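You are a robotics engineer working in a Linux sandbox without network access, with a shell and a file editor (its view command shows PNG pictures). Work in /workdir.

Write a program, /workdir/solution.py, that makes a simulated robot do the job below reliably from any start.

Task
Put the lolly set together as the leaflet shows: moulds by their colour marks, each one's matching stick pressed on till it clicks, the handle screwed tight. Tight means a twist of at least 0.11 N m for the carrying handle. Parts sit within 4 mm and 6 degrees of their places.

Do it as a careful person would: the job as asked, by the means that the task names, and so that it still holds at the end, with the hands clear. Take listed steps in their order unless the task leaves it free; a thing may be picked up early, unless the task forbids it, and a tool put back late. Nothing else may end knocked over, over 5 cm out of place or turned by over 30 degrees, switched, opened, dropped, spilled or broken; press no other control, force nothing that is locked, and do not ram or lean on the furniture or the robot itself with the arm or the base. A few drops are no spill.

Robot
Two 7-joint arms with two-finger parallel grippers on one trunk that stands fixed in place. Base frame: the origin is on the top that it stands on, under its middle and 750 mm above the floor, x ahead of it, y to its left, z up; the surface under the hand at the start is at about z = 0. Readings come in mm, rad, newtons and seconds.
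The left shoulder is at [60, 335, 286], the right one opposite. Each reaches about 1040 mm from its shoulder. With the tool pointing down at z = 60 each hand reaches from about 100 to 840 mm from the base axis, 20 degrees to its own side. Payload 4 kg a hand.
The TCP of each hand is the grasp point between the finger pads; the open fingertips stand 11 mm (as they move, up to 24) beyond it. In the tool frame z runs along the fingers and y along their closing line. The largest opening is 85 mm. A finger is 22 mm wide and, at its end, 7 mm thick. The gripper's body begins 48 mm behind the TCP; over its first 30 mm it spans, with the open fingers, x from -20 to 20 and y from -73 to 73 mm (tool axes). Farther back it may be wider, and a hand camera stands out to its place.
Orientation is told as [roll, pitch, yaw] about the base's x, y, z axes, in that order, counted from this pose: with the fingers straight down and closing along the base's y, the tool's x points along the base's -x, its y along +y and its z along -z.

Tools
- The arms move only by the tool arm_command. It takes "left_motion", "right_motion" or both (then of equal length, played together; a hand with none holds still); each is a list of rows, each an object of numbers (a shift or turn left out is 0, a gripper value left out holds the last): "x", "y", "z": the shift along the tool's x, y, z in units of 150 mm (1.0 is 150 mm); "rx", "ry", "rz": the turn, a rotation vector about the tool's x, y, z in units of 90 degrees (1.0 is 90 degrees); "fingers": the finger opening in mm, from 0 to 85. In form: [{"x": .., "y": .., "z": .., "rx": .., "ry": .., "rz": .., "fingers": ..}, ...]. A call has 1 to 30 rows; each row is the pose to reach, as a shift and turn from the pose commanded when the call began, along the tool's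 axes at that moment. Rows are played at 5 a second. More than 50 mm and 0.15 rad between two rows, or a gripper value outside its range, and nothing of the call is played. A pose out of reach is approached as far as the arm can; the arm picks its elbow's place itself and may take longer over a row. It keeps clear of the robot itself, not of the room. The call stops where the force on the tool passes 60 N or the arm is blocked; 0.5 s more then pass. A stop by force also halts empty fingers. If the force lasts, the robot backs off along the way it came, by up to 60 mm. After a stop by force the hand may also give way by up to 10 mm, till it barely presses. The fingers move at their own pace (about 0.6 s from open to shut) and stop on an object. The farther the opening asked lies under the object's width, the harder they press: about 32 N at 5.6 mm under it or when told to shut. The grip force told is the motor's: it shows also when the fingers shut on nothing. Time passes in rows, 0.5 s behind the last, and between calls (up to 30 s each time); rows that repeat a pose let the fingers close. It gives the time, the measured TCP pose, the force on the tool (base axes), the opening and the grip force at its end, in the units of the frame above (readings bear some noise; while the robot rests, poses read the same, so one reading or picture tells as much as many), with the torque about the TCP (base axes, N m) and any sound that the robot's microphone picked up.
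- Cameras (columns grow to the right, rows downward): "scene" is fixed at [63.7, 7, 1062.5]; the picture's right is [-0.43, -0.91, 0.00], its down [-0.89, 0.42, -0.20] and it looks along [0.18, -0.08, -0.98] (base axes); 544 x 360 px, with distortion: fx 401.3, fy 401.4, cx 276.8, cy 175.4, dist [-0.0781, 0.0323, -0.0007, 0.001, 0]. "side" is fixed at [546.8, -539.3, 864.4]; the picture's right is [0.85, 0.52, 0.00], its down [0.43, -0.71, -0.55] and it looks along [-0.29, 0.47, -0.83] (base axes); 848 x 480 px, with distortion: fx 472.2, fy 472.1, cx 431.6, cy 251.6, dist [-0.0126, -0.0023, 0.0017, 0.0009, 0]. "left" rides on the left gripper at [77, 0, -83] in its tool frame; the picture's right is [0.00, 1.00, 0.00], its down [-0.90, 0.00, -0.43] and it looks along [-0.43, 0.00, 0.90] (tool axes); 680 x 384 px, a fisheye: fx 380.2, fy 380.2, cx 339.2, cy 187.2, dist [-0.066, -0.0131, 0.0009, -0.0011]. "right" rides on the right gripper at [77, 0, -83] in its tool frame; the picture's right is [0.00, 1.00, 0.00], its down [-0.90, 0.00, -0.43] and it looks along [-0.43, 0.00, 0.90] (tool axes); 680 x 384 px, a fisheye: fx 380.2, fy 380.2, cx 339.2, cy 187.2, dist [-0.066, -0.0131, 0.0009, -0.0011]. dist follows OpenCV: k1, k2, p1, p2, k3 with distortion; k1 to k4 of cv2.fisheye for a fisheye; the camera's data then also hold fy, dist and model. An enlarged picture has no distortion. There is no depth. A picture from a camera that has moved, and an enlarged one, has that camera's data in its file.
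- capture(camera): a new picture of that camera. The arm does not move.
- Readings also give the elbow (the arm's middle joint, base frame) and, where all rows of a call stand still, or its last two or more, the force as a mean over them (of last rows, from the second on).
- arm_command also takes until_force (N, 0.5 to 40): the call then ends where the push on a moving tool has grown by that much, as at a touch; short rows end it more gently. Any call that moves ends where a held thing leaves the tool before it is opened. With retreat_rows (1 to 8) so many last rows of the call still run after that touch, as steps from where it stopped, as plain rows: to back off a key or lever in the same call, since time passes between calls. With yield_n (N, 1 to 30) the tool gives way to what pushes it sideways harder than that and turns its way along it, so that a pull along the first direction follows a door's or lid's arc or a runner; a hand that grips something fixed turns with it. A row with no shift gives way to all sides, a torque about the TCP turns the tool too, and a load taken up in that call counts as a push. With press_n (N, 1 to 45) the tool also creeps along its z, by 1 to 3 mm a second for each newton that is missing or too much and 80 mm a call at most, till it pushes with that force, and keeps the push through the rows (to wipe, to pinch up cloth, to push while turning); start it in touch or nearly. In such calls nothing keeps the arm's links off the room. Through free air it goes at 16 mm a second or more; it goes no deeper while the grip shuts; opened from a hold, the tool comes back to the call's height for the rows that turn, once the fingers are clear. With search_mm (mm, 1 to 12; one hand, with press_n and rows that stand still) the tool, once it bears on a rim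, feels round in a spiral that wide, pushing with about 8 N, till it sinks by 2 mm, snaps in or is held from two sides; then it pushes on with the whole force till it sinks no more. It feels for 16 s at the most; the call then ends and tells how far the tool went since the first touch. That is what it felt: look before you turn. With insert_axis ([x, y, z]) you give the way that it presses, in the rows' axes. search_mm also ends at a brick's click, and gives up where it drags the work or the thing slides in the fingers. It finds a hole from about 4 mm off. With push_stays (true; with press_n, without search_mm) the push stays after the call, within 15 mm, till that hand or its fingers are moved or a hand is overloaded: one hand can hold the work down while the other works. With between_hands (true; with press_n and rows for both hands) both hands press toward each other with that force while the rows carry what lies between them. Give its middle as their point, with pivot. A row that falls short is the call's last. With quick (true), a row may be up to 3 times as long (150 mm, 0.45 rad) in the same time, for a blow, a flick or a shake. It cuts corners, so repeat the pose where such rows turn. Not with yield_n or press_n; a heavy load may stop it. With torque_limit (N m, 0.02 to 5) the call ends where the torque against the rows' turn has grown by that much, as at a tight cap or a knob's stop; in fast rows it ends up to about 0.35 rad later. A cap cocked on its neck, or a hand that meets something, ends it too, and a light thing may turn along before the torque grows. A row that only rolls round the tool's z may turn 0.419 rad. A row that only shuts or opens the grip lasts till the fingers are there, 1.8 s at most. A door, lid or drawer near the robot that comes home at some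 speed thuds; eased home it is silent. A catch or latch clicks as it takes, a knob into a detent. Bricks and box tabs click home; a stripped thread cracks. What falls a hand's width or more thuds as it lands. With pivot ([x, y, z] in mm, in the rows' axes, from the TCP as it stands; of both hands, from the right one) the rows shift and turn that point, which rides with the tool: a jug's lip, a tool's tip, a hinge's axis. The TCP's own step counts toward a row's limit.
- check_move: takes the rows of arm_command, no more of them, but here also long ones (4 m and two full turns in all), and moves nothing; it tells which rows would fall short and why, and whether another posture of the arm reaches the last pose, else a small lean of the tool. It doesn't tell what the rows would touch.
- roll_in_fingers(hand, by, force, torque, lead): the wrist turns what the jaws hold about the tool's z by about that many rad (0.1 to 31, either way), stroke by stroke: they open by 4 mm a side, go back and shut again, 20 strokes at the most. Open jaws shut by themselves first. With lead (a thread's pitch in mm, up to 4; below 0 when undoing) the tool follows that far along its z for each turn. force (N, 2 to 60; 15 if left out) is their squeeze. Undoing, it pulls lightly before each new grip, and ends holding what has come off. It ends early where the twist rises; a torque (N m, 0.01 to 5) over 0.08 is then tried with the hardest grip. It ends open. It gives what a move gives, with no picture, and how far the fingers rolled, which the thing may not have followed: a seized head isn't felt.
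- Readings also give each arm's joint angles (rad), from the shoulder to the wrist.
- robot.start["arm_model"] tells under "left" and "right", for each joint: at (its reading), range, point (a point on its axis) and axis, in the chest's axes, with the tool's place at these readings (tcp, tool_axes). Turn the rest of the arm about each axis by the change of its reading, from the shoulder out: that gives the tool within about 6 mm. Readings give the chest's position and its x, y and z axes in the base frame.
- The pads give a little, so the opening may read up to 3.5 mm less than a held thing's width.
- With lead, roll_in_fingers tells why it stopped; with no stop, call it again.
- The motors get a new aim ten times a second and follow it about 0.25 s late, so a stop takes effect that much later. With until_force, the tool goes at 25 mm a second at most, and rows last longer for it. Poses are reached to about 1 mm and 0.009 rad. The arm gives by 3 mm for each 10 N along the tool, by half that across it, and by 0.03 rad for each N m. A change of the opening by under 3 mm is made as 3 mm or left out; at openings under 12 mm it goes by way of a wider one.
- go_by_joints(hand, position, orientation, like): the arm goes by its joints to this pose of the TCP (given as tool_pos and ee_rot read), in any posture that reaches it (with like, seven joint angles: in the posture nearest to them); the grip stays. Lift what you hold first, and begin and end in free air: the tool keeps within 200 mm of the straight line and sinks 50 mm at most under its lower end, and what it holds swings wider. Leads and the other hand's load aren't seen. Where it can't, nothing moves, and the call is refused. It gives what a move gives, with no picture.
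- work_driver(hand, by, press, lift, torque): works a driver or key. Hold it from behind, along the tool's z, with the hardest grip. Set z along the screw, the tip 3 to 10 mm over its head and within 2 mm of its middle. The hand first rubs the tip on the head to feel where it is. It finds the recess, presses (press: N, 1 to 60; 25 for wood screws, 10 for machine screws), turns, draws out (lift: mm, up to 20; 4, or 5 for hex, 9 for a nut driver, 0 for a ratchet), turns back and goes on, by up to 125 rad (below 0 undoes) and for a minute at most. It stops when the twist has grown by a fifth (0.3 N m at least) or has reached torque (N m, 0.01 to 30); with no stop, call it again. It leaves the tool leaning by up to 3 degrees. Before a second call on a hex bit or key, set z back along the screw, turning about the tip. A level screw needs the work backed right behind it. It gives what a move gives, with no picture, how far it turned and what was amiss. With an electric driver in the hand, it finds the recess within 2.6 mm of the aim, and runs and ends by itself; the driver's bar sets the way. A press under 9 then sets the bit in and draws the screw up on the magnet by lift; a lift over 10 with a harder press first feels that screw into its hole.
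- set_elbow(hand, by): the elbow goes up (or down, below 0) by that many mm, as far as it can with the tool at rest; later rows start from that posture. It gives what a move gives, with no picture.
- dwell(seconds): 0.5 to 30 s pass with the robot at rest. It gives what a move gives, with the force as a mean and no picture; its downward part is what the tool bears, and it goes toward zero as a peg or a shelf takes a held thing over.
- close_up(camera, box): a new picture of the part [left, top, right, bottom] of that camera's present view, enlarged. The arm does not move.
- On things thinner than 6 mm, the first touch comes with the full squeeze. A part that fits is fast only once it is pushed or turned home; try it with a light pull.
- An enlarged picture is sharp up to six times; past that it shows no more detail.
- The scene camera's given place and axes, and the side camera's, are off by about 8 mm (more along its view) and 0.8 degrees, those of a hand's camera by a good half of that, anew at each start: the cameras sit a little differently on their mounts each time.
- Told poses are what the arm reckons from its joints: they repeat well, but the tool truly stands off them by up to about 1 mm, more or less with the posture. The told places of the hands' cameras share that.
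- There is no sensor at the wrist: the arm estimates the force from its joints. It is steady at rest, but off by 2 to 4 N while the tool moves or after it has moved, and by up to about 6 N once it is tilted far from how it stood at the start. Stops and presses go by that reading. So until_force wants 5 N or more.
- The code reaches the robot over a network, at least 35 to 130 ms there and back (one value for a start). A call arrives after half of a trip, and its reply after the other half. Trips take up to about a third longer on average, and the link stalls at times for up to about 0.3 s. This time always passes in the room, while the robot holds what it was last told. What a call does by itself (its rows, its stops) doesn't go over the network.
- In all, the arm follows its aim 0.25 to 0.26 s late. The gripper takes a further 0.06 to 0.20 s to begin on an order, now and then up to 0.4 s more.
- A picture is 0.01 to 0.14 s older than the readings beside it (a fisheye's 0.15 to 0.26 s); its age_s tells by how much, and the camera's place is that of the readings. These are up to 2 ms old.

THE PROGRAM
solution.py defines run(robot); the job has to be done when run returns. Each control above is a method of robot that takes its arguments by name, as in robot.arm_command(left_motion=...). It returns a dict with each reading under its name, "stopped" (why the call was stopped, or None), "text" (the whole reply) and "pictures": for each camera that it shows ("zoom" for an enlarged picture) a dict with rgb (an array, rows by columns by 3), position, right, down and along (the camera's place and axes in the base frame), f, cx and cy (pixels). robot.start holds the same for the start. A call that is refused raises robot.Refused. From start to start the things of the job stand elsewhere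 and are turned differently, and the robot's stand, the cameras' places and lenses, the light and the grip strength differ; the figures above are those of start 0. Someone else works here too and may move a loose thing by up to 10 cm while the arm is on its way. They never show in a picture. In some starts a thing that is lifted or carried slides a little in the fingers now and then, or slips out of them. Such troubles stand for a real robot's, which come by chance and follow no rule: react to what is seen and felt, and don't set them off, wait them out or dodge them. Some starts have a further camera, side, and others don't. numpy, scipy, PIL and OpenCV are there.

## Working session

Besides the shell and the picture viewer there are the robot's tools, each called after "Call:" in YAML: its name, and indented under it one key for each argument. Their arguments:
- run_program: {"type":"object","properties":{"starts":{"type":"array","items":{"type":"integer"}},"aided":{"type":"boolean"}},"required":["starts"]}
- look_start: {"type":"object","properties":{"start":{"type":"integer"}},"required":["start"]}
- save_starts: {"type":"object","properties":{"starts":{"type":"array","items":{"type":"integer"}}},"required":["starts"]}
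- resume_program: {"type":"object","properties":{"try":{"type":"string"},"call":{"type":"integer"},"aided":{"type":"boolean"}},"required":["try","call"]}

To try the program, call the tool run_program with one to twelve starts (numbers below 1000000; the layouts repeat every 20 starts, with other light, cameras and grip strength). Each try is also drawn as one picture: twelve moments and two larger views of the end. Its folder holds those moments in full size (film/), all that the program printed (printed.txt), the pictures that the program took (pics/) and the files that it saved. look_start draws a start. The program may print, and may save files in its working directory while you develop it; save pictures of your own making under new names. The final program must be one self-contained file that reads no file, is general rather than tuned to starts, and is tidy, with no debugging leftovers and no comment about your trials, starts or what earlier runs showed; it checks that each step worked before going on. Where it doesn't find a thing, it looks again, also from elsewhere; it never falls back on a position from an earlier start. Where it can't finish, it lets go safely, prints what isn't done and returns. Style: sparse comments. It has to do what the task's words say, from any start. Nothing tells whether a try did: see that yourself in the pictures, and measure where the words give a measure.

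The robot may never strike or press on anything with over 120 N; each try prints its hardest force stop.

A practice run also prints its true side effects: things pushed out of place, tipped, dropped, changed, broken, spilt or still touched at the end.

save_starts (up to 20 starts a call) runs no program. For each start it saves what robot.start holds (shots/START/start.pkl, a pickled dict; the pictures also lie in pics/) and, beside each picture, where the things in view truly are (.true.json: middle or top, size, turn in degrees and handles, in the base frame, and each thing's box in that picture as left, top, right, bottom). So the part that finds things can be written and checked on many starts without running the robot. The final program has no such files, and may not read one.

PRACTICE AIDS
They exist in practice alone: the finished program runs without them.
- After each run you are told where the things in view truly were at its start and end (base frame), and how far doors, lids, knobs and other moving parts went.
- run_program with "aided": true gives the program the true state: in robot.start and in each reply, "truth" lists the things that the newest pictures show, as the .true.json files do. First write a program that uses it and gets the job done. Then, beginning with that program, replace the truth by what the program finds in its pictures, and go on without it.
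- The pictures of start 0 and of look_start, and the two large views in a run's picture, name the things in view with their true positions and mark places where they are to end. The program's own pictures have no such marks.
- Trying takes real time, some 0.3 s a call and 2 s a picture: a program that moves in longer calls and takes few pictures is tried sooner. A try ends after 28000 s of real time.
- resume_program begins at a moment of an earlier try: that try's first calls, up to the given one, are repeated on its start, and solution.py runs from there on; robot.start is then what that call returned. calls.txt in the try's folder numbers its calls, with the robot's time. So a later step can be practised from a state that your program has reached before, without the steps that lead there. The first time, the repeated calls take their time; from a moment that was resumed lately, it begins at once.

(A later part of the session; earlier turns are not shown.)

Call:
run_program:
  starts: [210,331,452,573,694,815,936,1057,1178,1299]

```text
start 210: the program ran to its end; ended at 780 s after 395 calls; force stops 0; side effects: none; picture: runs/033_start210/film.png
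truly, at the start (base frame, mm): lolly stand middle [299.0, -90.0, 35.0], turned -99.0 degrees; red lolly mould middle [313.0, -415.0, 53.0], turned -90.0 degrees; orange lolly mould middle [364.0, -565.0, 43.0], turned 19.0 degrees; yellow lolly mould middle [362.0, 341.0, 53.0], turned 80.0 degrees; green lolly mould middle [288.0, 125.0, 53.0], turned 140.0 degrees; blue lolly mould middle [316.0, -356.0, 53.0], turned -170.0 degrees; purple lolly mould middle [313.0, 235.0, 53.0], turned -93.0 degrees; red lolly stick middle [216.0, 168.0, 75.0], turned -93.0 degrees; orange lolly stick middle [220.0, 239.0, 75.0], turned -93.0 degrees; yellow lolly stick middle [220.0, -415.0, 75.0], turned -90.0 degrees; green lolly stick middle [220.0, -487.0, 75.0], turned -90.0 degrees; blue lolly stick middle [223.0, 311.0, 75.0], turned -93.0 degrees; purple lolly stick middle [220.0, -343.0, 75.0], turned -90.0 degrees; carrying handle middle [416.0, -375.0, 20.0], turned 38.0 degrees; lid middle [550.0, 190.0, 201.0], turned -78.0 degrees; almond drink carton middle [550.0, 190.0, 102.0], turned -78.0 degrees
truly, at the end (base frame, mm): lolly stand middle [299.0, -90.0, 35.0], turned -99.0 degrees; red lolly mould middle [342.0, -28.0, 51.0], turned 81.0 degrees; orange lolly mould middle [332.0, -96.0, 51.0], turned 81.0 degrees; yellow lolly mould middle [319.0, -161.0, 51.0], turned 80.0 degrees; green lolly mould middle [279.0, -17.0, 51.0], turned 81.0 degrees; blue lolly mould middle [269.0, -84.0, 51.0], turned -99.0 degrees; purple lolly mould middle [257.0, -151.0, 51.0], turned -100.0 degrees; red lolly stick middle [342.0, -28.0, 86.0], turned 81.0 degrees; orange lolly stick middle [332.0, -96.0, 87.0], turned 81.0 degrees; yellow lolly stick middle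 [319.0, -161.0, 86.0], turned 81.0 degrees; green lolly stick middle [279.0, -17.0, 86.0], turned 81.0 degrees; blue lolly stick middle [269.0, -85.0, 86.0], turned 80.0 degrees; purple lolly stick middle [257.0, -152.0, 86.0], turned -99.0 degrees; carrying handle middle [299.0, -90.0, 122.0], turned -37.0 degrees; lid middle [550.0, 190.0, 201.0], turned -78.0 degrees; lid middle [600.0, 330.0, 109.0], turned -82.0 degrees
The lolly set is put together.

start 331: the program ran to its end; ended at 1096 s after 723 calls; force stops 0; side effects: none; picture: runs/033_start331/film.png
truly, at the start (base frame, mm): lolly stand middle [274.0, -71.0, 35.0], turned -100.0 degrees; red lolly mould middle [313.0, -365.0, 53.0], turned -90.0 degrees; orange lolly mould middle [342.0, -481.0, 53.0], turned 0.0 degrees; yellow lolly mould middle [398.0, 453.0, 18.0], turned -165.0 degrees; green lolly mould middle [368.0, 249.0, 53.0], turned -154.0 degrees; blue lolly mould middle [339.0, -186.0, 20.0], turned 76.0 degrees; purple lolly mould middle [317.0, 271.0, 53.0], turned -87.0 degrees; red lolly stick middle [227.0, 195.0, 75.0], turned -87.0 degrees; orange lolly stick middle [224.0, 267.0, 75.0], turned -87.0 degrees; yellow lolly stick middle [220.0, -365.0, 75.0], turned -90.0 degrees; green lolly stick middle [220.0, -437.0, 75.0], turned -90.0 degrees; blue lolly stick middle [221.0, 339.0, 75.0], turned -87.0 degrees; purple lolly stick middle [220.0, -293.0, 75.0], turned -90.0 degrees; carrying handle middle [433.0, -219.0, 16.0], turned 53.0 degrees; lid middle [550.0, 240.0, 201.0], turned -78.0 degrees; almond drink carton middle [550.0, 240.0, 102.0], turned -78.0 degrees
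truly, at the end (base frame, mm): lolly stand middle [274.0, -71.0, 35.0], turned -100.0 degrees; red lolly mould middle [318.0, -10.0, 51.0], turned 80.0 degrees; orange lolly mould middle [306.0, -77.0, 51.0], turned 79.0 degrees; yellow lolly mould middle [294.0, -144.0, 51.0], turned 79.0 degrees; green lolly mould middle [254.0, 1.0, 51.0], turned 80.0 degrees; blue lolly mould middle [243.0, -65.0, 51.0], turned 80.0 degrees; purple lolly mould middle [231.0, -133.0, 51.0], turned 80.0 degrees; red lolly stick middle [318.0, -10.0, 86.0], turned 80.0 degrees; orange lolly stick middle [306.0, -77.0, 86.0], turned 80.0 degrees; yellow lolly stick middle [293.0, -144.0, 86.0], turned 80.0 degrees; green lolly stick middle [254.0, 2.0, 86.0], turned 80.0 degrees; blue lolly stick middle [243.0, -65.0, 86.0], turned -100.0 degrees; purple lolly stick middle [231.0, -133.0, 86.0], turned -100.0 degrees; carrying handle middle [274.0, -71.0, 124.0], turned 23.0 degrees; lid middle [550.0, 240.0, 201.0], turned -78.0 degrees; lid middle [600.0, 380.0, 109.0], turned -82.0 degrees
go_by_joints was refused: it found no way there; nothing moved
the handle is no longer where it was
go_by_joints was refused: it found no way there; nothing moved
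the arm did not get through: out of reach
the arm did not get through: out of reach
the arm did not get through: out of reach
the arm did not get through: out of reach
the arm did not get through: out of reach
the arm did not get through: out of reach
the arm did not get through: out of reach
the arm did not get through: out of reach
the arm did not get through: out of reach
the arm did not get through: out of reach
the arm did not get through: out of reach
the arm did not get through: out of reach
the arm did not get through: out of reach
the arm did not get through: out of reach
Not done: handle

start 452: the program ran to its end; ended at 735 s after 382 calls; force stops 0; side effects: none; picture: runs/033_start452/film.png
truly, at the start (base frame, mm): lolly stand middle [287.0, 5.0, 35.0], turned -74.0 degrees; red lolly mould middle [309.0, -320.0, 53.0], turned -87.0 degrees; orange lolly mould middle [353.0, -371.0, 53.0], turned 178.0 degrees; yellow lolly mould middle [430.0, 350.0, 53.0], turned -174.0 degrees; green lolly mould middle [303.0, 188.0, 53.0], turned -126.0 degrees; blue lolly mould middle [346.0, -168.0, 43.0], turned 140.0 degrees; purple lolly mould middle [322.0, 309.0, 53.0], turned -91.0 degrees; red lolly stick middle [228.0, 239.0, 75.0], turned -91.0 degrees; orange lolly stick middle [229.0, 311.0, 75.0], turned -91.0 degrees; yellow lolly stick middle [216.0, -325.0, 75.0], turned -87.0 degrees; green lolly stick middle [220.0, -397.0, 75.0], turned -87.0 degrees; blue lolly stick middle [231.0, 383.0, 75.0], turned -91.0 degrees; purple lolly stick middle [213.0, -253.0, 75.0], turned -87.0 degrees; carrying handle middle [457.0, -163.0, 11.0], turned -5.0 degrees; lid middle [550.0, 290.0, 201.0], turned -78.0 degrees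; almond drink carton middle [550.0, 290.0, 102.0], turned -78.0 degrees
truly, at the end (base frame, mm): lolly stand middle [287.0, 5.0, 35.0], turned -74.0 degrees; red lolly mould middle [299.0, 79.0, 51.0], turned -74.0 degrees; orange lolly mould middle [318.0, 14.0, 51.0], turned -74.0 degrees; yellow lolly mould middle [337.0, -52.0, 51.0], turned 106.0 degrees; green lolly mould middle [237.0, 62.0, 51.0], turned -74.0 degrees; blue lolly mould middle [256.0, -5.0, 51.0], turned 105.0 degrees; purple lolly mould middle [276.0, -69.0, 51.0], turned -74.0 degrees; red lolly stick middle [299.0, 79.0, 86.0], turned -74.0 degrees; orange lolly stick middle [318.0, 15.0, 86.0], turned -74.0 degrees; yellow lolly stick middle [337.0, -52.0, 86.0], turned -74.0 degrees; green lolly stick middle [237.0, 62.0, 86.0], turned 106.0 degrees; blue lolly stick middle [256.0, -4.0, 86.0], turned 106.0 degrees; purple lolly stick middle [276.0, -70.0, 86.0], turned 107.0 degrees; carrying handle middle [287.0, 5.0, 122.0], turned -102.0 degrees; lid middle [550.0, 290.0, 201.0], turned -78.0 degrees; almond drink carton middle [550.0, 290.0, 102.0], turned -78.0 degrees
The lolly set is put together.

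start 573: the program ran to its end; ended at 889 s after 455 calls; force stops 0; side effects: none; picture: runs/033_start573/film.png
truly, at the start (base frame, mm): lolly stand middle [285.0, -19.0, 35.0], turned -89.0 degrees; red lolly mould middle [307.0, -330.0, 53.0], turned -84.0 degrees; orange lolly mould middle [345.0, -417.0, 53.0], turned 109.0 degrees; yellow lolly mould middle [282.0, 352.0, 53.0], turned 92.0 degrees; green lolly mould middle [266.0, 138.0, 11.0], turned 3.0 degrees; blue lolly mould middle [337.0, -226.0, 53.0], turned -174.0 degrees; purple lolly mould middle [320.0, 305.0, 53.0], turned -93.0 degrees; red lolly stick middle [223.0, 238.0, 75.0], turned -93.0 degrees; orange lolly stick middle [227.0, 310.0, 75.0], turned -93.0 degrees; yellow lolly stick middle [215.0, -340.0, 75.0], turned -84.0 degrees; green lolly stick middle [222.0, -411.0, 75.0], turned -84.0 degrees; blue lolly stick middle [231.0, 382.0, 75.0], turned -93.0 degrees; purple lolly stick middle [207.0, -268.0, 75.0], turned -84.0 degrees; carrying handle middle [421.0, -111.0, 11.0], turned 129.0 degrees; lid middle [550.0, 290.0, 201.0], turned -78.0 degrees; almond drink carton middle [550.0, 290.0, 102.0], turned -78.0 degrees
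truly, at the end (base frame, mm): lolly stand middle [285.0, -19.0, 35.0], turned -90.0 degrees; red lolly mould middle [317.0, 49.0, 51.0], turned 90.0 degrees; orange lolly mould middle [318.0, -19.0, 51.0], turned -90.0 degrees; yellow lolly mould middle [317.0, -87.0, 51.0], turned 90.0 degrees; green lolly mould middle [253.0, 49.0, 51.0], turned 90.0 degrees; blue lolly mould middle [253.0, -19.0, 51.0], turned -90.0 degrees; purple lolly mould middle [253.0, -87.0, 51.0], turned 90.0 degrees; red lolly stick middle [317.0, 48.0, 86.0], turned -90.0 degrees; orange lolly stick middle [318.0, -19.0, 86.0], turned -89.0 degrees; yellow lolly stick middle [317.0, -87.0, 86.0], turned -90.0 degrees; green lolly stick middle [253.0, 49.0, 86.0], turned 90.0 degrees; blue lolly stick middle [253.0, -20.0, 86.0], turned 90.0 degrees; purple lolly stick middle [253.0, -86.0, 86.0], turned -91.0 degrees; carrying handle middle [285.0, -19.0, 122.0], turned 61.0 degrees; lid middle [550.0, 290.0, 201.0], turned -78.0 degrees; almond drink carton middle [550.0, 290.0, 102.0], turned -78.0 degrees
The lolly set is put together.

start 694: the program ran to its end; ended at 881 s after 463 calls; force stops 0; side effects: none; picture: runs/033_start694/film.png
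truly, at the start (base frame, mm): lolly stand middle [313.0, 5.0, 35.0], turned -92.0 degrees; red lolly mould middle [313.0, -315.0, 53.0], turned -90.0 degrees; orange lolly mould middle [281.0, -397.0, 53.0], turned -26.0 degrees; yellow lolly mould middle [420.0, 399.0, 53.0], turned -110.0 degrees; green lolly mould middle [311.0, 173.0, 43.0], turned -130.0 degrees; blue lolly mould middle [270.0, -159.0, 43.0], turned -122.0 degrees; purple lolly mould middle [321.0, 323.0, 53.0], turned -88.0 degrees; red lolly stick middle [231.0, 248.0, 75.0], turned -88.0 degrees; orange lolly stick middle [228.0, 320.0, 75.0], turned -88.0 degrees; yellow lolly stick middle [220.0, -315.0, 75.0], turned -90.0 degrees; green lolly stick middle [220.0, -387.0, 75.0], turned -90.0 degrees; blue lolly stick middle [225.0, 392.0, 75.0], turned -88.0 degrees; purple lolly stick middle [220.0, -243.0, 75.0], turned -90.0 degrees; carrying handle middle [360.0, -216.0, 21.0], turned -177.0 degrees; lid middle [550.0, 290.0, 201.0], turned -78.0 degrees; almond drink carton middle [550.0, 290.0, 102.0], turned -78.0 degrees
truly, at the end (base frame, mm): lolly stand middle [313.0, 5.0, 35.0], turned -92.0 degrees; red lolly mould middle [347.0, 71.0, 51.0], turned 88.0 degrees; orange lolly mould middle [345.0, 5.0, 51.0], turned 88.0 degrees; yellow lolly mould middle [343.0, -63.0, 51.0], turned 88.0 degrees; green lolly mould middle [282.0, 74.0, 51.0], turned -91.0 degrees; blue lolly mould middle [280.0, 6.0, 51.0], turned -92.0 degrees; purple lolly mould middle [279.0, -62.0, 51.0], turned 88.0 degrees; red lolly stick middle [347.0, 72.0, 86.0], turned 88.0 degrees; orange lolly stick middle [345.0, 4.0, 86.0], turned 89.0 degrees; yellow lolly stick middle [343.0, -63.0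, 86.0], turned 88.0 degrees; green lolly stick middle [282.0, 75.0, 86.0], turned 89.0 degrees; blue lolly stick middle [280.0, 5.0, 86.0], turned 88.0 degrees; purple lolly stick middle [279.0, -62.0, 86.0], turned -91.0 degrees; carrying handle middle [313.0, 5.0, 122.0], turned 60.0 degrees; lid middle [550.0, 290.0, 201.0], turned -78.0 degrees; almond drink carton middle [550.0, 290.0, 102.0], turned -78.0 degrees
a part slipped out of the fingers
a part slipped out of the fingers
The lolly set is put together.

start 815: the program ran to its end; ended at 1097 s after 571 calls; force stops 0; side effects: none; picture: runs/033_start815/film.png
truly, at the start (base frame, mm): lolly stand middle [299.0, 1.0, 35.0], turned -103.0 degrees; red lolly mould middle [313.0, -315.0, 53.0], turned -90.0 degrees; orange lolly mould middle [407.0, -503.0, 11.0], turned 5.0 degrees; yellow lolly mould middle [396.0, 375.0, 53.0], turned -134.0 degrees; green lolly mould middle [315.0, 150.0, 11.0], turned -112.0 degrees; blue lolly mould middle [403.0, -192.0, 53.0], turned -1.0 degrees; purple lolly mould middle [317.0, 311.0, 53.0], turned -101.0 degrees; red lolly stick middle [212.0, 257.0, 75.0], turned -101.0 degrees; orange lolly stick middle [225.0, 328.0, 75.0], turned -101.0 degrees; yellow lolly stick middle [220.0, -315.0, 75.0], turned -90.0 degrees; green lolly stick middle [220.0, -387.0, 75.0], turned -90.0 degrees; blue lolly stick middle [238.0, 398.0, 75.0], turned -101.0 degrees; purple lolly stick middle [220.0, -243.0, 75.0], turned -90.0 degrees; carrying handle middle [460.0, -242.0, 17.0], turned 32.0 degrees; lid middle [550.0, 290.0, 201.0], turned -78.0 degrees; almond drink carton middle [550.0, 290.0, 102.0], turned -78.0 degrees
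truly, at the end (base frame, mm): lolly stand middle [299.0, 1.0, 35.0], turned -103.0 degrees; red lolly mould middle [345.0, 60.0, 51.0], turned 78.0 degrees; orange lolly mould middle [331.0, -6.0, 51.0], turned 78.0 degrees; yellow lolly mould middle [315.0, -72.0, 51.0], turned 77.0 degrees; green lolly mould middle [283.0, 74.0, 51.0], turned 78.0 degrees; blue lolly mould middle [268.0, 8.0, 51.0], turned 77.0 degrees; purple lolly mould middle [253.0, -58.0, 51.0], turned -102.0 degrees; red lolly stick middle [345.0, 60.0, 86.0], turned 78.0 degrees; orange lolly stick middle [331.0, -7.0, 87.0], turned -102.0 degrees; yellow lolly stick middle [315.0, -72.0, 86.0], turned -102.0 degrees; green lolly stick middle [283.0, 75.0, 86.0], turned 78.0 degrees; blue lolly stick middle [268.0, 8.0, 86.0], turned 78.0 degrees; purple lolly stick middle [253.0, -58.0, 86.0], turned -102.0 degrees; carrying handle middle [299.0, 1.0, 122.0], turned -160.0 degrees; lid middle [550.0, 290.0, 201.0], turned -78.0 degrees; almond drink carton middle [550.0, 290.0, 102.0], turned -78.0 degrees
a part slipped out of the fingers
a part slipped out of the fingers
The lolly set is put together.

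start 936: the program ran to its end; ended at 798 s after 405 calls; force stops 0; side effects: none; picture: runs/033_start936/film.png
truly, at the start (base frame, mm): lolly stand middle [281.0, -64.0, 35.0], turned -81.0 degrees; red lolly mould middle [313.0, -365.0, 53.0], turned -90.0 degrees; orange lolly mould middle [350.0, -512.0, 43.0], turned 164.0 degrees; yellow lolly mould middle [396.0, 331.0, 53.0], turned -22.0 degrees; green lolly mould middle [365.0, 169.0, 53.0], turned 60.0 degrees; blue lolly mould middle [298.0, -284.0, 53.0], turned 7.0 degrees; purple lolly mould middle [319.0, 253.0, 53.0], turned -92.0 degrees; red lolly stick middle [223.0, 184.0, 75.0], turned -92.0 degrees; orange lolly stick middle [226.0, 256.0, 75.0], turned -92.0 degrees; yellow lolly stick middle [220.0, -365.0, 75.0], turned -90.0 degrees; green lolly stick middle [220.0, -437.0, 75.0], turned -90.0 degrees; blue lolly stick middle [228.0, 328.0, 75.0], turned -92.0 degrees; purple lolly stick middle [220.0, -293.0, 75.0], turned -90.0 degrees; carrying handle middle [434.0, -239.0, 16.0], turned 69.0 degrees; lid middle [550.0, 240.0, 201.0], turned -78.0 degrees; almond drink carton middle [550.0, 240.0, 102.0], turned -78.0 degrees
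truly, at the end (base frame, mm): lolly stand middle [281.0, -64.0, 35.0], turned -81.0 degrees; red lolly mould middle [302.0, 8.0, 51.0], turned -81.0 degrees; orange lolly mould middle [312.0, -60.0, 51.0], turned -81.0 degrees; yellow lolly mould middle [323.0, -126.0, 51.0], turned -81.0 degrees; green lolly mould middle [239.0, -2.0, 51.0], turned 99.0 degrees; blue lolly mould middle [249.0, -69.0, 51.0], turned 99.0 degrees; purple lolly mould middle [260.0, -137.0, 51.0], turned -81.0 degrees; red lolly stick middle [302.0, 8.0, 86.0], turned -81.0 degrees; orange lolly stick middle [312.0, -60.0, 86.0], turned -81.0 degrees; yellow lolly stick middle [323.0, -126.0, 86.0], turned -81.0 degrees; green lolly stick middle [239.0, -2.0, 86.0], turned 99.0 degrees; blue lolly stick middle [249.0, -69.0, 87.0], turned -81.0 degrees; purple lolly stick middle [260.0, -136.0, 86.0], turned -81.0 degrees; carrying handle middle [281.0, -64.0, 122.0], turned 43.0 degrees; lid middle [550.0, 240.0, 201.0], turned -78.0 degrees; lid middle [600.0, 380.0, 109.0], turned -82.0 degrees
The lolly set is put together.

start 1057: the program ran to its end; ended at 856 s after 451 calls; force stops 0; side effects: none; picture: runs/033_start1057/film.png
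truly, at the start (base frame, mm): lolly stand middle [275.0, 78.0, 35.0], turned -83.0 degrees; red lolly mould middle [308.0, -221.0, 53.0], turned -92.0 degrees; orange lolly mould middle [366.0, -320.0, 53.0], turned -166.0 degrees; yellow lolly mould middle [426.0, 498.0, 53.0], turned 105.0 degrees; green lolly mould middle [402.0, 314.0, 53.0], turned 119.0 degrees; blue lolly mould middle [337.0, -107.0, 53.0], turned -169.0 degrees; purple lolly mould middle [315.0, 401.0, 53.0], turned -102.0 degrees; red lolly stick middle [209.0, 349.0, 75.0], turned -102.0 degrees; orange lolly stick middle [224.0, 420.0, 75.0], turned -102.0 degrees; yellow lolly stick middle [215.0, -217.0, 75.0], turned -92.0 degrees; green lolly stick middle [212.0, -289.0, 75.0], turned -92.0 degrees; blue lolly stick middle [239.0, 490.0, 75.0], turned -102.0 degrees; purple lolly stick middle [218.0, -145.0, 75.0], turned -92.0 degrees; carrying handle middle [477.0, -195.0, 16.0], turned -27.0 degrees; lid middle [550.0, 390.0, 201.0], turned -78.0 degrees; almond drink carton middle [550.0, 390.0, 102.0], turned -78.0 degrees
truly, at the end (base frame, mm): lolly stand middle [274.0, 78.0, 35.0], turned -84.0 degrees; red lolly mould middle [299.0, 149.0, 51.0], turned 97.0 degrees; orange lolly mould middle [305.0, 81.0, 51.0], turned -84.0 degrees; yellow lolly mould middle [313.0, 13.0, 51.0], turned -83.0 degrees; green lolly mould middle [234.0, 143.0, 51.0], turned 97.0 degrees; blue lolly mould middle [243.0, 74.0, 51.0], turned -84.0 degrees; purple lolly mould middle [249.0, 7.0, 51.0], turned 96.0 degrees; red lolly stick middle [299.0, 150.0, 86.0], turned -83.0 degrees; orange lolly stick middle [305.0, 81.0, 86.0], turned 96.0 degrees; yellow lolly stick middle [313.0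, 14.0, 86.0], turned -83.0 degrees; green lolly stick middle [234.0, 143.0, 86.0], turned -83.0 degrees; blue lolly stick middle [243.0, 73.0, 86.0], turned 96.0 degrees; purple lolly stick middle [249.0, 6.0, 86.0], turned -83.0 degrees; carrying handle middle [274.0, 78.0, 122.0], turned -21.0 degrees; lid middle [550.0, 390.0, 201.0], turned -78.0 degrees; almond drink carton middle [550.0, 390.0, 102.0], turned -78.0 degrees
a part slipped out of the fingers
The lolly set is put together.

start 1178: the program ran to its end; ended at 858 s after 434 calls; force stops 0; side effects: none; picture: runs/033_start1178/film.png
truly, at the start (base frame, mm): lolly stand middle [280.0, -31.0, 35.0], turned -95.0 degrees; red lolly mould middle [315.0, -374.0, 53.0], turned -93.0 degrees; orange lolly mould middle [389.0, -469.0, 53.0], turned -154.0 degrees; yellow lolly mould middle [330.0, 424.0, 21.0], turned 179.0 degrees; green lolly mould middle [338.0, 148.0, 53.0], turned -112.0 degrees; blue lolly mould middle [328.0, -231.0, 43.0], turned -74.0 degrees; purple lolly mould middle [314.0, 247.0, 53.0], turned -93.0 degrees; red lolly stick middle [218.0, 180.0, 75.0], turned -93.0 degrees; orange lolly stick middle [222.0, 252.0, 75.0], turned -93.0 degrees; yellow lolly stick middle [222.0, -370.0, 75.0], turned -93.0 degrees; green lolly stick middle [219.0, -442.0, 75.0], turned -93.0 degrees; blue lolly stick middle [225.0, 324.0, 75.0], turned -93.0 degrees; purple lolly stick middle [226.0, -298.0, 75.0], turned -93.0 degrees; carrying handle middle [460.0, -310.0, 16.0], turned 22.0 degrees; lid middle [550.0, 240.0, 201.0], turned -78.0 degrees; almond drink carton middle [550.0, 240.0, 102.0], turned -78.0 degrees
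truly, at the end (base frame, mm): lolly stand middle [280.0, -31.0, 35.0], turned -95.0 degrees; red lolly mould middle [318.0, 35.0, 51.0], turned 84.0 degrees; orange lolly mould middle [312.0, -34.0, 51.0], turned -96.0 degrees; yellow lolly mould middle [305.0, -100.0, 51.0], turned 85.0 degrees; green lolly mould middle [255.0, 41.0, 51.0], turned -95.0 degrees; blue lolly mould middle [249.0, -27.0, 51.0], turned -96.0 degrees; purple lolly mould middle [241.0, -96.0, 51.0], turned -95.0 degrees; red lolly stick middle [318.0, 34.0, 86.0], turned 84.0 degrees; orange lolly stick middle [312.0, -34.0, 86.0], turned -96.0 degrees; yellow lolly stick middle [305.0, -100.0, 86.0], turned 85.0 degrees; green lolly stick middle [255.0, 40.0, 86.0], turned 85.0 degrees; blue lolly stick middle [248.0, -28.0, 86.0], turned -95.0 degrees; purple lolly stick middle [241.0, -95.0, 86.0], turned -95.0 degrees; carrying handle middle [280.0, -31.0, 122.0], turned 56.0 degrees; lid middle [550.0, 240.0, 201.0], turned -78.0 degrees; lid middle [600.0, 380.0, 109.0], turned -82.0 degrees
The lolly set is put together.

start 1299: the program ran to its end; ended at 860 s after 441 calls; force stops 0; side effects: none; picture: runs/033_start1299/film.png
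truly, at the start (base frame, mm): lolly stand middle [285.0, -21.0, 35.0], turned -85.0 degrees; red lolly mould middle [313.0, -332.0, 53.0], turned -89.0 degrees; orange lolly mould middle [314.0, -410.0, 53.0], turned -89.0 degrees; yellow lolly mould middle [406.0, 398.0, 53.0], turned -172.0 degrees; green lolly mould middle [340.0, 193.0, 43.0], turned -159.0 degrees; blue lolly mould middle [303.0, -193.0, 43.0], turned 179.0 degrees; purple lolly mould middle [316.0, 332.0, 53.0], turned -81.0 degrees; red lolly stick middle [235.0, 247.0, 75.0], turned -81.0 degrees; orange lolly stick middle [224.0, 318.0, 75.0], turned -81.0 degrees; yellow lolly stick middle [220.0, -333.0, 75.0], turned -89.0 degrees; green lolly stick middle [220.0, -405.0, 75.0], turned -89.0 degrees; blue lolly stick middle [213.0, 389.0, 75.0], turned -81.0 degrees; purple lolly stick middle [219.0, -261.0, 75.0], turned -89.0 degrees; carrying handle middle [397.0, -103.0, 11.0], turned 113.0 degrees; lid middle [550.0, 290.0, 201.0], turned -78.0 degrees; almond drink carton middle [550.0, 290.0, 102.0], turned -78.0 degrees
truly, at the end (base frame, mm): lolly stand middle [284.0, -21.0, 35.0], turned -86.0 degrees; red lolly mould middle [311.0, 49.0, 51.0], turned -86.0 degrees; orange lolly mould middle [315.0, -19.0, 51.0], turned 94.0 degrees; yellow lolly mould middle [319.0, -87.0, 51.0], turned 94.0 degrees; green lolly mould middle [248.0, 45.0, 51.0], turned 94.0 degrees; blue lolly mould middle [251.0, -22.0, 51.0], turned -86.0 degrees; purple lolly mould middle [256.0, -90.0, 51.0], turned -87.0 degrees; red lolly stick middle [311.0, 48.0, 86.0], turned -86.0 degrees; orange lolly stick middle [315.0, -20.0, 86.0], turned -86.0 degrees; yellow lolly stick middle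 [319.0, -86.0, 87.0], turned -86.0 degrees; green lolly stick middle [248.0, 46.0, 86.0], turned 94.0 degrees; blue lolly stick middle [251.0, -22.0, 86.0], turned 94.0 degrees; purple lolly stick middle [256.0, -90.0, 86.0], turned -86.0 degrees; carrying handle middle [284.0, -21.0, 122.0], turned -54.0 degrees; lid middle [550.0, 290.0, 201.0], turned -78.0 degrees; almond drink carton middle [550.0, 290.0, 102.0], turned -78.0 degrees
The lolly set is put together.
```

View /workdir/runs/033_start331/film.png

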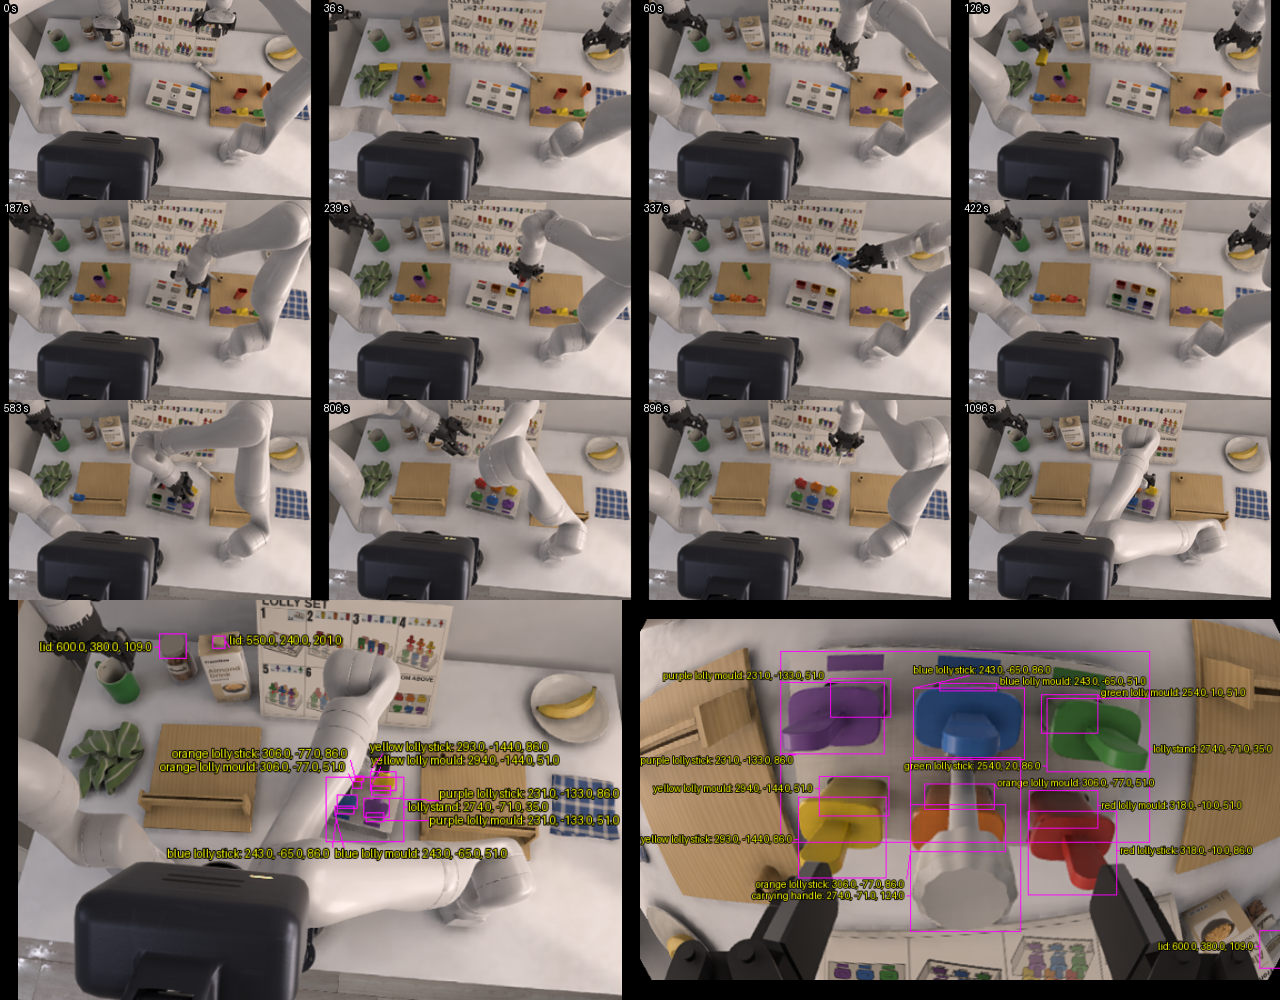

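```bash
cd /workdir && ls && cat mk.sh && ls runs/033_start331 && wc -l runs/033_start331/calls.txt && sed -n 385,480p runs/033_start331/calls.txt | cut -c1-220
```

```text
__pycache__
ba.py
ba2.py
bak
base.py
cal0.pkl
cstat.py
dev.py
dev_tail.py
e1.py
e2.py
e3.py
e4.py
e5.py
ed.py
exp1.py
exp2.py
exp_head.py
geo.py
lg
mk.sh
mkres.py
mont.py
pics
pk2png.py
pv.py
runs
shots
solution.py
src
start0
t1.py
t10.py
t11.py
t12.py
t13.py
t14.py
t15.py
t16.py
t17.py
t18.py
t19.py
t2.py
t20.py
t21.py
t22.py
t23.py
t24.py
t25.py
t26.py
t27.py
t28.py
t29.py
t3.py
t4.py
t5.py
t6.py
t7.py
t8.py
t9.py
tr.py
truths.py
x_chaos.py
x_drag.py
x_hoff.py
x_off.py
x_res.py
x_tq.py
x_tq2.py
x_unw.py
#!/bin/sh
cd /workdir; cat src/*.py > solution.py; [ "$1" = final ] || cat dev_tail.py $@ >> solution.py; python -m py_compile solution.py && wc -l solution.py
calls.txt
film
film.png
pics
printed.txt
solution.py
721 runs/033_start331/calls.txt
385 684.8 s arm_command
386 688.7 s arm_command
387 689.9 s arm_command
388 691.5 s arm_command
389 691.6 s close_up
390 691.9 s check_move
391 696.7 s arm_command
392 696.8 s close_up
393 697.0 s check_move
394 701.0 s arm_command
395 701.1 s close_up
396 701.3 s check_move
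397 705.3 s arm_command
398 705.4 s close_up
399 706.2 s check_move
400 710.0 s arm_command
401 715.3 s arm_command
402 715.4 s close_up
403 717.9 s arm_command
404 718.0 s check_move
405 722.2 s arm_command
406 722.3 s close_up
407 722.5 s check_move
408 725.9 s arm_command
409 726.0 s close_up
410 726.2 s check_move
411 729.6 s arm_command
412 729.7 s close_up
413 733.8 s check_move
414 738.1 s arm_command
415 738.2 s close_up
416 738.5 s check_move
417 742.4 s arm_command
418 742.5 s close_up
419 742.8 s check_move
420 746.8 s arm_command
421 746.9 s close_up
422 747.8 s check_move
423 751.0 s arm_command
424 756.5 s arm_command
425 756.6 s close_up
426 757.7 s arm_command
427 761.1 s arm_command
428 762.3 s arm_command
429 764.7 s arm_command
430 765.0 s check_move
431 769.8 s arm_command
432 770.1 s check_move
433 771.5 s arm_command
434 772.8 s arm_command
435 773.1 s check_move
436 774.3 s arm_command
437 774.4 s check_move
438 775.6 s arm_command
439 788.9 s go_by_joints
440 789.0 s check_move
441 794.2 s arm_command
442 794.3 s close_up
443 794.4 s close_up
444 794.7 s check_move
445 799.3 s arm_command
446 799.6 s check_move
447 800.8 s arm_command
448 801.0 s check_move
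449 805.6 s arm_command
450 805.7 s close_up
451 805.8 s close_up
452 806.0 s check_move
453 810.6 s arm_command
454 817.3 s check_move
455 821.1 s arm_command
456 821.3 s check_move
457 824.7 s arm_command
458 826.3 s arm_command
459 826.4 s close_up
460 827.5 s arm_command
461 830.4 s arm_command
462 831.9 s arm_command
463 833.2 s arm_command
464 835.9 s arm_command
465 836.0 s check_move
466 839.8 s arm_command
467 840.1 s check_move
468 843.5 s arm_command
469 843.6 s check_move
470 848.8 s arm_command
471 848.9 s close_up
472 849.0 s close_up
473 849.3 s check_move
474 853.9 s arm_command
475 855.9 s check_move
476 860.7 s arm_command
477 861.7 s arm_command
478 861.9 s check_move
479 865.7 s arm_command
480 867.3 s arm_command
```

```bash
cd /workdir && grep -nE "^class |^def |^    def " solution.py
```

```text
21:class Setback(Exception):
25:class OutOfReach(Setback):
31:def pose(rotation=np.eye(3), place=(0, 0, 0)):
37:def shift(x=0.0, y=0.0, z=0.0):
41:def matrix(rotvec):
45:def turn(axis, degrees):
49:def rotvec(T):
53:def inverse(T):
57:def apply(T, points):
61:def norm(v):
65:def angle(a, b):
69:def wrap(degrees):
73:def ramp(x, zero, one):
77:def swing(a, b):
83:def tilt(T):
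87:def nudged(T, step, about):
93:def nearer_hand(point):
97:def apart(A, B, points):
103:def ring(a, b, z, power=2.0, count=28):
110:def lathe(*levels, power=2.0):
114:def slab(half_thickness, *levels):
118:def box(low, high):
122:def solid(shape):
126:def grown(piece, margin):
130:def distance(shape, points):
151:def fingertip(gap):
156:def fingers(gap):
179:def sample(image, uv, outside=0.0):
184:def fill(mask, uv, value=1):
188:class View:
191:    def __init__(self, picture, mount, gap):
208:    def place(self):
211:    def without(self, pieces):
219:    def pixels(self, local):
222:    def project(self, points):
225:    def on_level(self, uv, z):
229:    def scale(self, point):
232:    def shows(self, points):
235:    def colour(self, name):
247:def outline(shape, T, view, spacing=4.0):
277:def find_edges(view, uv, normals, colours, reach):
306:def fit(shape, colour, T, views, reach=6.0, trust=LOOSE, axes=np.eye(3), pivot=None):
344:def spot_stand(view):
367:def calibrate(views, stand, colours):
375:    def small(v):
378:    def moved(x):
381:    def errors(x):
399:def grid(*axes):
403:def stray(shape, colour, T, views):
416:def rim_colour(colour, T, views):
423:def nearest_views(views, point, count=4):
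428:def evidence(view, colour, known):
439:def coloured_spots(views, maps):
449:def match(shape, attitudes, spot, views, maps, keep=3):
471:def find_coloured(kind, colour, views, known):
494:def handle_guesses(view, level, count=4):
504:    def mean(image, length, width, x=0.0, y=0.0):
531:def plainness(T, views):
542:def lying_handles(guesses):
548:def raised_handles(guesses):
567:def unhidden(views, pieces, point):
572:def find_handle(views, furniture, pieces):
594:def edge_points(view, others):
608:    def signature(image, centres):
625:def find_clutter(views, known):
637:def find_boards(views):
660:def pointing(heading, pitch=0.0):
665:def aimed(attitude, target, distance):
670:def posture(hand, T):
681:def strain(hand, T):
691:def route(hand, start, goal, roll, step):
693:    def split(T):
716:class Arms:
717:    def __init__(self, robot):
721:    def call(self, control, **arguments):
731:    def sounds(self):
736:    def tool(self, hand):
740:    def gap(self, hand):
743:    def joints(self, hand):
746:    def wound_up(self, hand):
749:    def aside(self, hand):
752:    def swing_aside(self, hand):
755:    def rows(self, hand, poses, fingers=None):
767:    def play(self, paths, fingers=None, **options):
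778:    def reaches(self, hand, poses):
785:    def path(self, hand, goals, step=45.0):
793:    def travel(self, paths, fingers=None):
798:    def move(self, hand, *goals, step=45.0):
801:    def feel(self, hand, goal, force, slowly=14):
807:    def press(self, hand, force, slide=np.zeros(3), **options):
813:    def grip(self, hand, opening):
816:    def look(self, hand, points=None, half=230):
840:def grip_pose(along, heading, pitch, depth, width):
846:def grips_for(kind):
878:def skin(piece, spacing):
890:def gripper_skin(gap):
896:class Relief:
901:    def __init__(self, points, pieces):
907:    def cells(self, points):
911:    def depths(self, points, *margins):
919:    def crowding(self, T, gap):
928:    def between_fingers(self, T, width):
933:    def headroom(self, T, gap, load=None):
942:    def clearing(self, hand, near):
949:def effort(hand, T):
957:def way_out(T):
963:def placing(hand, grip, width, seats, relief):
969:def choose_grip(part, T, seats, relief, limit=40):
992:def stances(gap):
1004:def touches(part, relief, gap):
1018:def choose_drag(part, seats, relief, gap=8):
1023:    def overlap(slide):
1046:def choose_handover(giver, part, seats, relief, near):
1081:class Part:
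1082:    def __init__(self, kind, colour=None):
1096:    def load(self):
1099:    def penalty(self, hand, T):
1103:    def pieces(self):
1106:    def stands(self):
1109:    def facing(self, T, direction):
1114:    def rest_at(self, T):
1120:    def lose(self, where):
1123:    def hold(self, hand, held, width):
1129:    def fit_to_place(self):
1144:def camera_at(place, heading, pitch):
1149:def raised(T, height):
1153:class Job:
1154:    def __init__(self, robot):
1162:    def pieces(self, but=None):
1165:    def furniture(self):
1168:    def twin(self, part):
1172:    def same_colour(self, part):
1178:    def held_by(self, hand):
1181:    def held_at(self, part):
1184:    def relief(self, but=None):
1187:    def seats(self, part):
1193:    def easiest_seat(self, part):
1196:    def seat_near(self, part, T):
1199:    def height(self, part, T):
1204:    def seated(self, part, T):
1213:    def way(self, hand, goal, fingers=None, then=()):
1224:    def unwind(self, hand):
1231:    def go(self, hand, goal, fingers=None, then=()):
1244:    def park(self, hand, clear_of):
1249:    def reach(self, hand, goal, fingers=None, then=()):
1253:    def first_of(self, go, hand, goals):
1263:    def sweep(self, number):
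1277:    def circle(self, hand, target, spread, size):
1287:    def set_up(self):
1305:    def search(self, part, views):
1311:    def take_stock(self, views):
1318:    def track_stand(self, views):
1336:    def refind_stand(self, hand):
1345:    def find_in_seat(self, part, views, anyhow=False):
1366:    def refit(self, part, views):
1379:    def locate(self, part, views):
1384:    def upset(self, views, but):
1389:    def refind(self, part):
1409:    def inspect(self):
1433:    def look_at(self, hand, part):
1446:    def approach(self, part):
1468:    def drag(self, part, plan):
1480:    def take(self, hand, part, T, width):
1487:    def pick(self, part):
1512:    def check_hold(self, part):
1516:    def fit_in_hand(self, part, T, views, reach, trust):
1520:    def view_in_hand(self, hand, part, margin):
1523:    def look_in_hand(self, part):
1533:    def into_the_open(self, part):
1538:    def show(self, part):
1559:    def hand_over(self, part):
1579:    def withdraw(self, hand):
1586:    def let_go(self, part):
1592:    def set_down(self, part):
1601:    def entered(self, part):
1609:    def line_up(self, part, height):
1630:    def lower(self, part, seat, height, force):
1636:    def put_mould(self, part):
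1640:    def put_stick(self, part):
1658:    def find_hole(self, part):
1671:    def screw(self, part, torque):
1678:    def put_handle(self, part):
1683:    def install(self, part):
1709:    def back_off(self, part):
1726:    def recover(self, part):
1739:    def next_part(self):
1749:    def work(self):
1768:def run(robot):
```

```bash
cd /workdir && sed -n 480,560p runs/033_start331/calls.txt | cut -c1-120 | paste - - - - ; echo; grep -n -E "go_by|roll|elbow" runs/033_start331/calls.txt; ls src; wc -l src/*; cat dev_tail.py
```

```text
480 867.3 s arm_command	481 867.4 s close_up	482 868.4 s arm_command	483 871.4 s arm_command
484 872.8 s arm_command	485 874.2 s arm_command	486 876.8 s arm_command	487 876.9 s check_move
488 881.7 s arm_command	489 882.0 s check_move	490 885.6 s arm_command	491 885.8 s check_move
492 890.8 s arm_command	493 890.9 s close_up	494 891.0 s close_up	495 891.3 s check_move
496 895.9 s arm_command	497 896.3 s check_move	498 900.3 s arm_command	499 903.6 s arm_command
500 903.7 s close_up	501 903.8 s close_up	502 904.9 s arm_command	503 910.1 s arm_command
504 911.8 s arm_command	505 913.6 s arm_command	506 915.7 s arm_command	507 989.1 s roll_in_fingers
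508 1019.1 s roll_in_fingers	509 1020.3 s arm_command	510 1021.1 s arm_command	511 1021.9 s arm_command
512 1022.1 s check_move	513 1022.2 s check_move	514 1023.0 s arm_command	515 1023.2 s check_move
516 1023.3 s check_move	517 1023.5 s check_move	518 1023.6 s check_move	519 1024.4 s arm_command
520 1024.6 s check_move	521 1024.7 s check_move	522 1024.9 s check_move	523 1025.0 s check_move
524 1025.8 s arm_command	525 1026.0 s check_move	526 1026.1 s check_move	527 1027.4 s arm_command
528 1028.2 s arm_command	529 1028.4 s check_move	530 1028.5 s check_move	531 1029.4 s arm_command
532 1029.5 s check_move	533 1029.6 s check_move	534 1029.8 s check_move	535 1030.0 s check_move
536 1030.8 s arm_command	537 1030.9 s check_move	538 1031.0 s check_move	539 1031.2 s check_move
540 1031.3 s check_move	541 1032.2 s arm_command	542 1032.3 s check_move	543 1032.4 s check_move
544 1033.2 s arm_command	545 1034.0 s arm_command	546 1034.2 s check_move	547 1034.3 s check_move
548 1035.2 s arm_command	549 1035.4 s check_move	550 1035.5 s check_move	551 1035.7 s check_move
552 1035.8 s check_move	553 1036.6 s arm_command	554 1036.8 s check_move	555 1036.9 s check_move
556 1037.1 s check_move	557 1037.2 s check_move	558 1038.0 s arm_command	559 1038.2 s check_move
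560 1038.3 s check_move			

439:439 788.9 s go_by_joints
507:507 989.1 s roll_in_fingers
508:508 1019.1 s roll_in_fingers
a_geom.py
b_shapes.py
c_vision.py
d_stand.py
e_find.py
f_arms.py
g_plan.py
h_job.py
  100 src/a_geom.py
   70 src/b_shapes.py
  171 src/c_vision.py
   52 src/d_stand.py
  257 src/e_find.py
  181 src/f_arms.py
  304 src/g_plan.py
  640 src/h_job.py
 1775 total

# ======== dev only
import pickle,time,traceback,builtins,os,sys
_log=open('log.txt','w',buffering=1)
def log(*a): _log.write(' '.join(map(str,a))+'\n')
def print(*a): log('PRINT',*a); builtins.print(*a)
np.set_printoptions(suppress=True,precision=1,linewidth=200)
def desc(T):
    return 'None' if T is None else '%s yaw %.1f tilt %.1f'%(T[:3,3].round(1),np.degrees(np.arctan2(T[1,0],T[0,0])),tilt(T))
_skip=('tool_pos','ee_rot','contact_force','ft_torque','finger_gap','grip_force','joint angles','elbow','chest','time:','joints allow','mean force','stopped')
class Rec:
    def __init__(s,r): s._r=r; s.start=r.start; s.Refused=r.Refused; s.n=0; s.last=r.start; s.f=open('rec.pkl','wb'); pickle.dump(r.start,s.f); s.truth=None
    def __getattr__(s,name):
        def f(**kw):
            s.n+=1
            try: r=getattr(s._r,name)(**kw)
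            except s.Refused as e:
                log('#%d'%s.n,name,'REFUSED',e); pickle.dump((name,kw,str(e)),s.f); s.f.flush(); raise
            q=dict(r); q['pictures']={c:{k:v for k,v in p.items() if k!='rgb'} for c,p in r['pictures'].items()}
            pickle.dump((name,kw,q),s.f); s.f.flush()
            if name=='close_up':
                log('#%d'%s.n,'pic',kw['camera'][0]); s.truth=r.get('truth')
            elif name=='check_move':
                if 'would fall short' in r['text'] or s.n<32: log('#%d'%s.n,'CHECK',r['text'][:170])
            else:
                s.last=r
                hs=[h for h in HANDS if h+'_motion' in kw or kw.get('hand')==h] or HANDS
                log('#%d'%s.n,'t%.0f'%r['time'],' '.join('%s=%s'%(k[:5],len(v) if k.endswith('motion') else v) for k,v in kw.items()),*['%s F%s g%s/%.0f'%(r[h+'_tool_pos'],np.round(r[h+'_contact_force']).astype(int).tolist(),r[h+'_finger_gap'],r[h+'_grip_force']) for h in hs],'STOP '+str(r['stopped']).split('; the commanded')[0].replace('the force on the tool changed by as much as was asked','touch') if r['stopped'] else '','|'.join(l for l in r['text'].split('\n') if not any(k in l for k in _skip)))
            return r
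        return f
_R=[None]; _J=[None]; _F=[0]
def _true(name):
    for t in _R[0].truth or []:
        if all(w in t['name'] for w in name.split()): return 'TRUE %s yaw %s tilt %s'%(t['centre'],t['yaw'],t['tilt'])
    return ''
def _where(j,p):
    T=j.arms.tool(p.hand)@p.held if p.hand else p.pose
    return 'None' if T is None else desc(T@shift(z={'mould':42.5,'stick':-7,'handle':62.5}[p.kind]))
_fit=fit
def fit(*a,**k):
    r=_fit(*a,**k); _F[0]=r[1]; return r
_sf=open('state.pkl','wb')
def _wrap(name):
    f=getattr(Job,name)
    def g(j,*a,**k):
        p=next((x for x in a if isinstance(x,Part)),None); t=time.process_time(); before=p.held if p is not None and p.hand else None
        if name=='install': log('==',p.name)
        pickle.dump((_R[0].n,name,p and p.name,j.arms.mounts,j.stand,j.colours,j.racks+j.boards,j.clutter if name=='pick' else None,[{k:v for k,v in vars(q).items() if k not in('grips','shape','points')} for q in j.parts]),_sf); _sf.flush()
        r='EXC'
        try:
            r=f(j,*a,**k); return r
        finally:
            if name not in('install','pick'):
                d=''
                if name in('look_in_hand','show') and p.hand: D=shift(z=-12)@p.held@inverse(before)@shift(z=12); d='d%s r%s'%(D[:3,3],np.degrees(rotvec(D)))
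                log('  ',name,p.name if p and name=='search' else '',(round(float(r),1) if isinstance(r,float) else r) if isinstance(r,(bool,float,str,np.bool_)) else desc(r) if name=='find_in_seat' else '','q%.2f'%_F[0],_where(j,p) if p else desc(j.stand),d,_true(p.name if p else 'stand') if name!='search' else '','cpu%.0f'%(time.process_time()-t) if time.process_time()-t>2 else '')
    setattr(Job,name,g)
for _n in('install','inspect','pick','search','take_stock','track_stand','look_at','look_in_hand','show','find_in_seat','drag','set_down'): _wrap(_n)
_cg=choose_grip
def choose_grip(part,T,*a):
    r=_cg(part,T,*a)
    if T is part.pose: log('   grip',*(['%.1f %s w%.0f+%.0f lean%.0f z%.0f final%d'%(r[0],r[1],r[2].width,r[3]-r[2].width,angle((T@r[2].pose)[:3,2],DOWN),apply(r[2].pose,(0,0,15))[2],r[2].final)] if r[1] else ['none']))
    return r
_cd=choose_drag
def choose_drag(part,*a):
    t=time.process_time(); r=_cd(part,*a); log('   dragplan %.1f'%r.cost,r.hand,r.slide,desc(part.pose@r.grip.pose) if r.hand else '','cpu%.0f'%(time.process_time()-t)); return r
_run=run
def run(robot):
    _R[0]=Rec(robot)
    try: _run(_R[0])
    except Exception: log(traceback.format_exc()); raise
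    finally: log('cpu',time.process_time())
_print=print
def print(*a):
    if a and isinstance(a[0],Exception) and not isinstance(a[0],Setback): log(traceback.format_exc()); _print('EXCEPTION')
    _print(*a)
```

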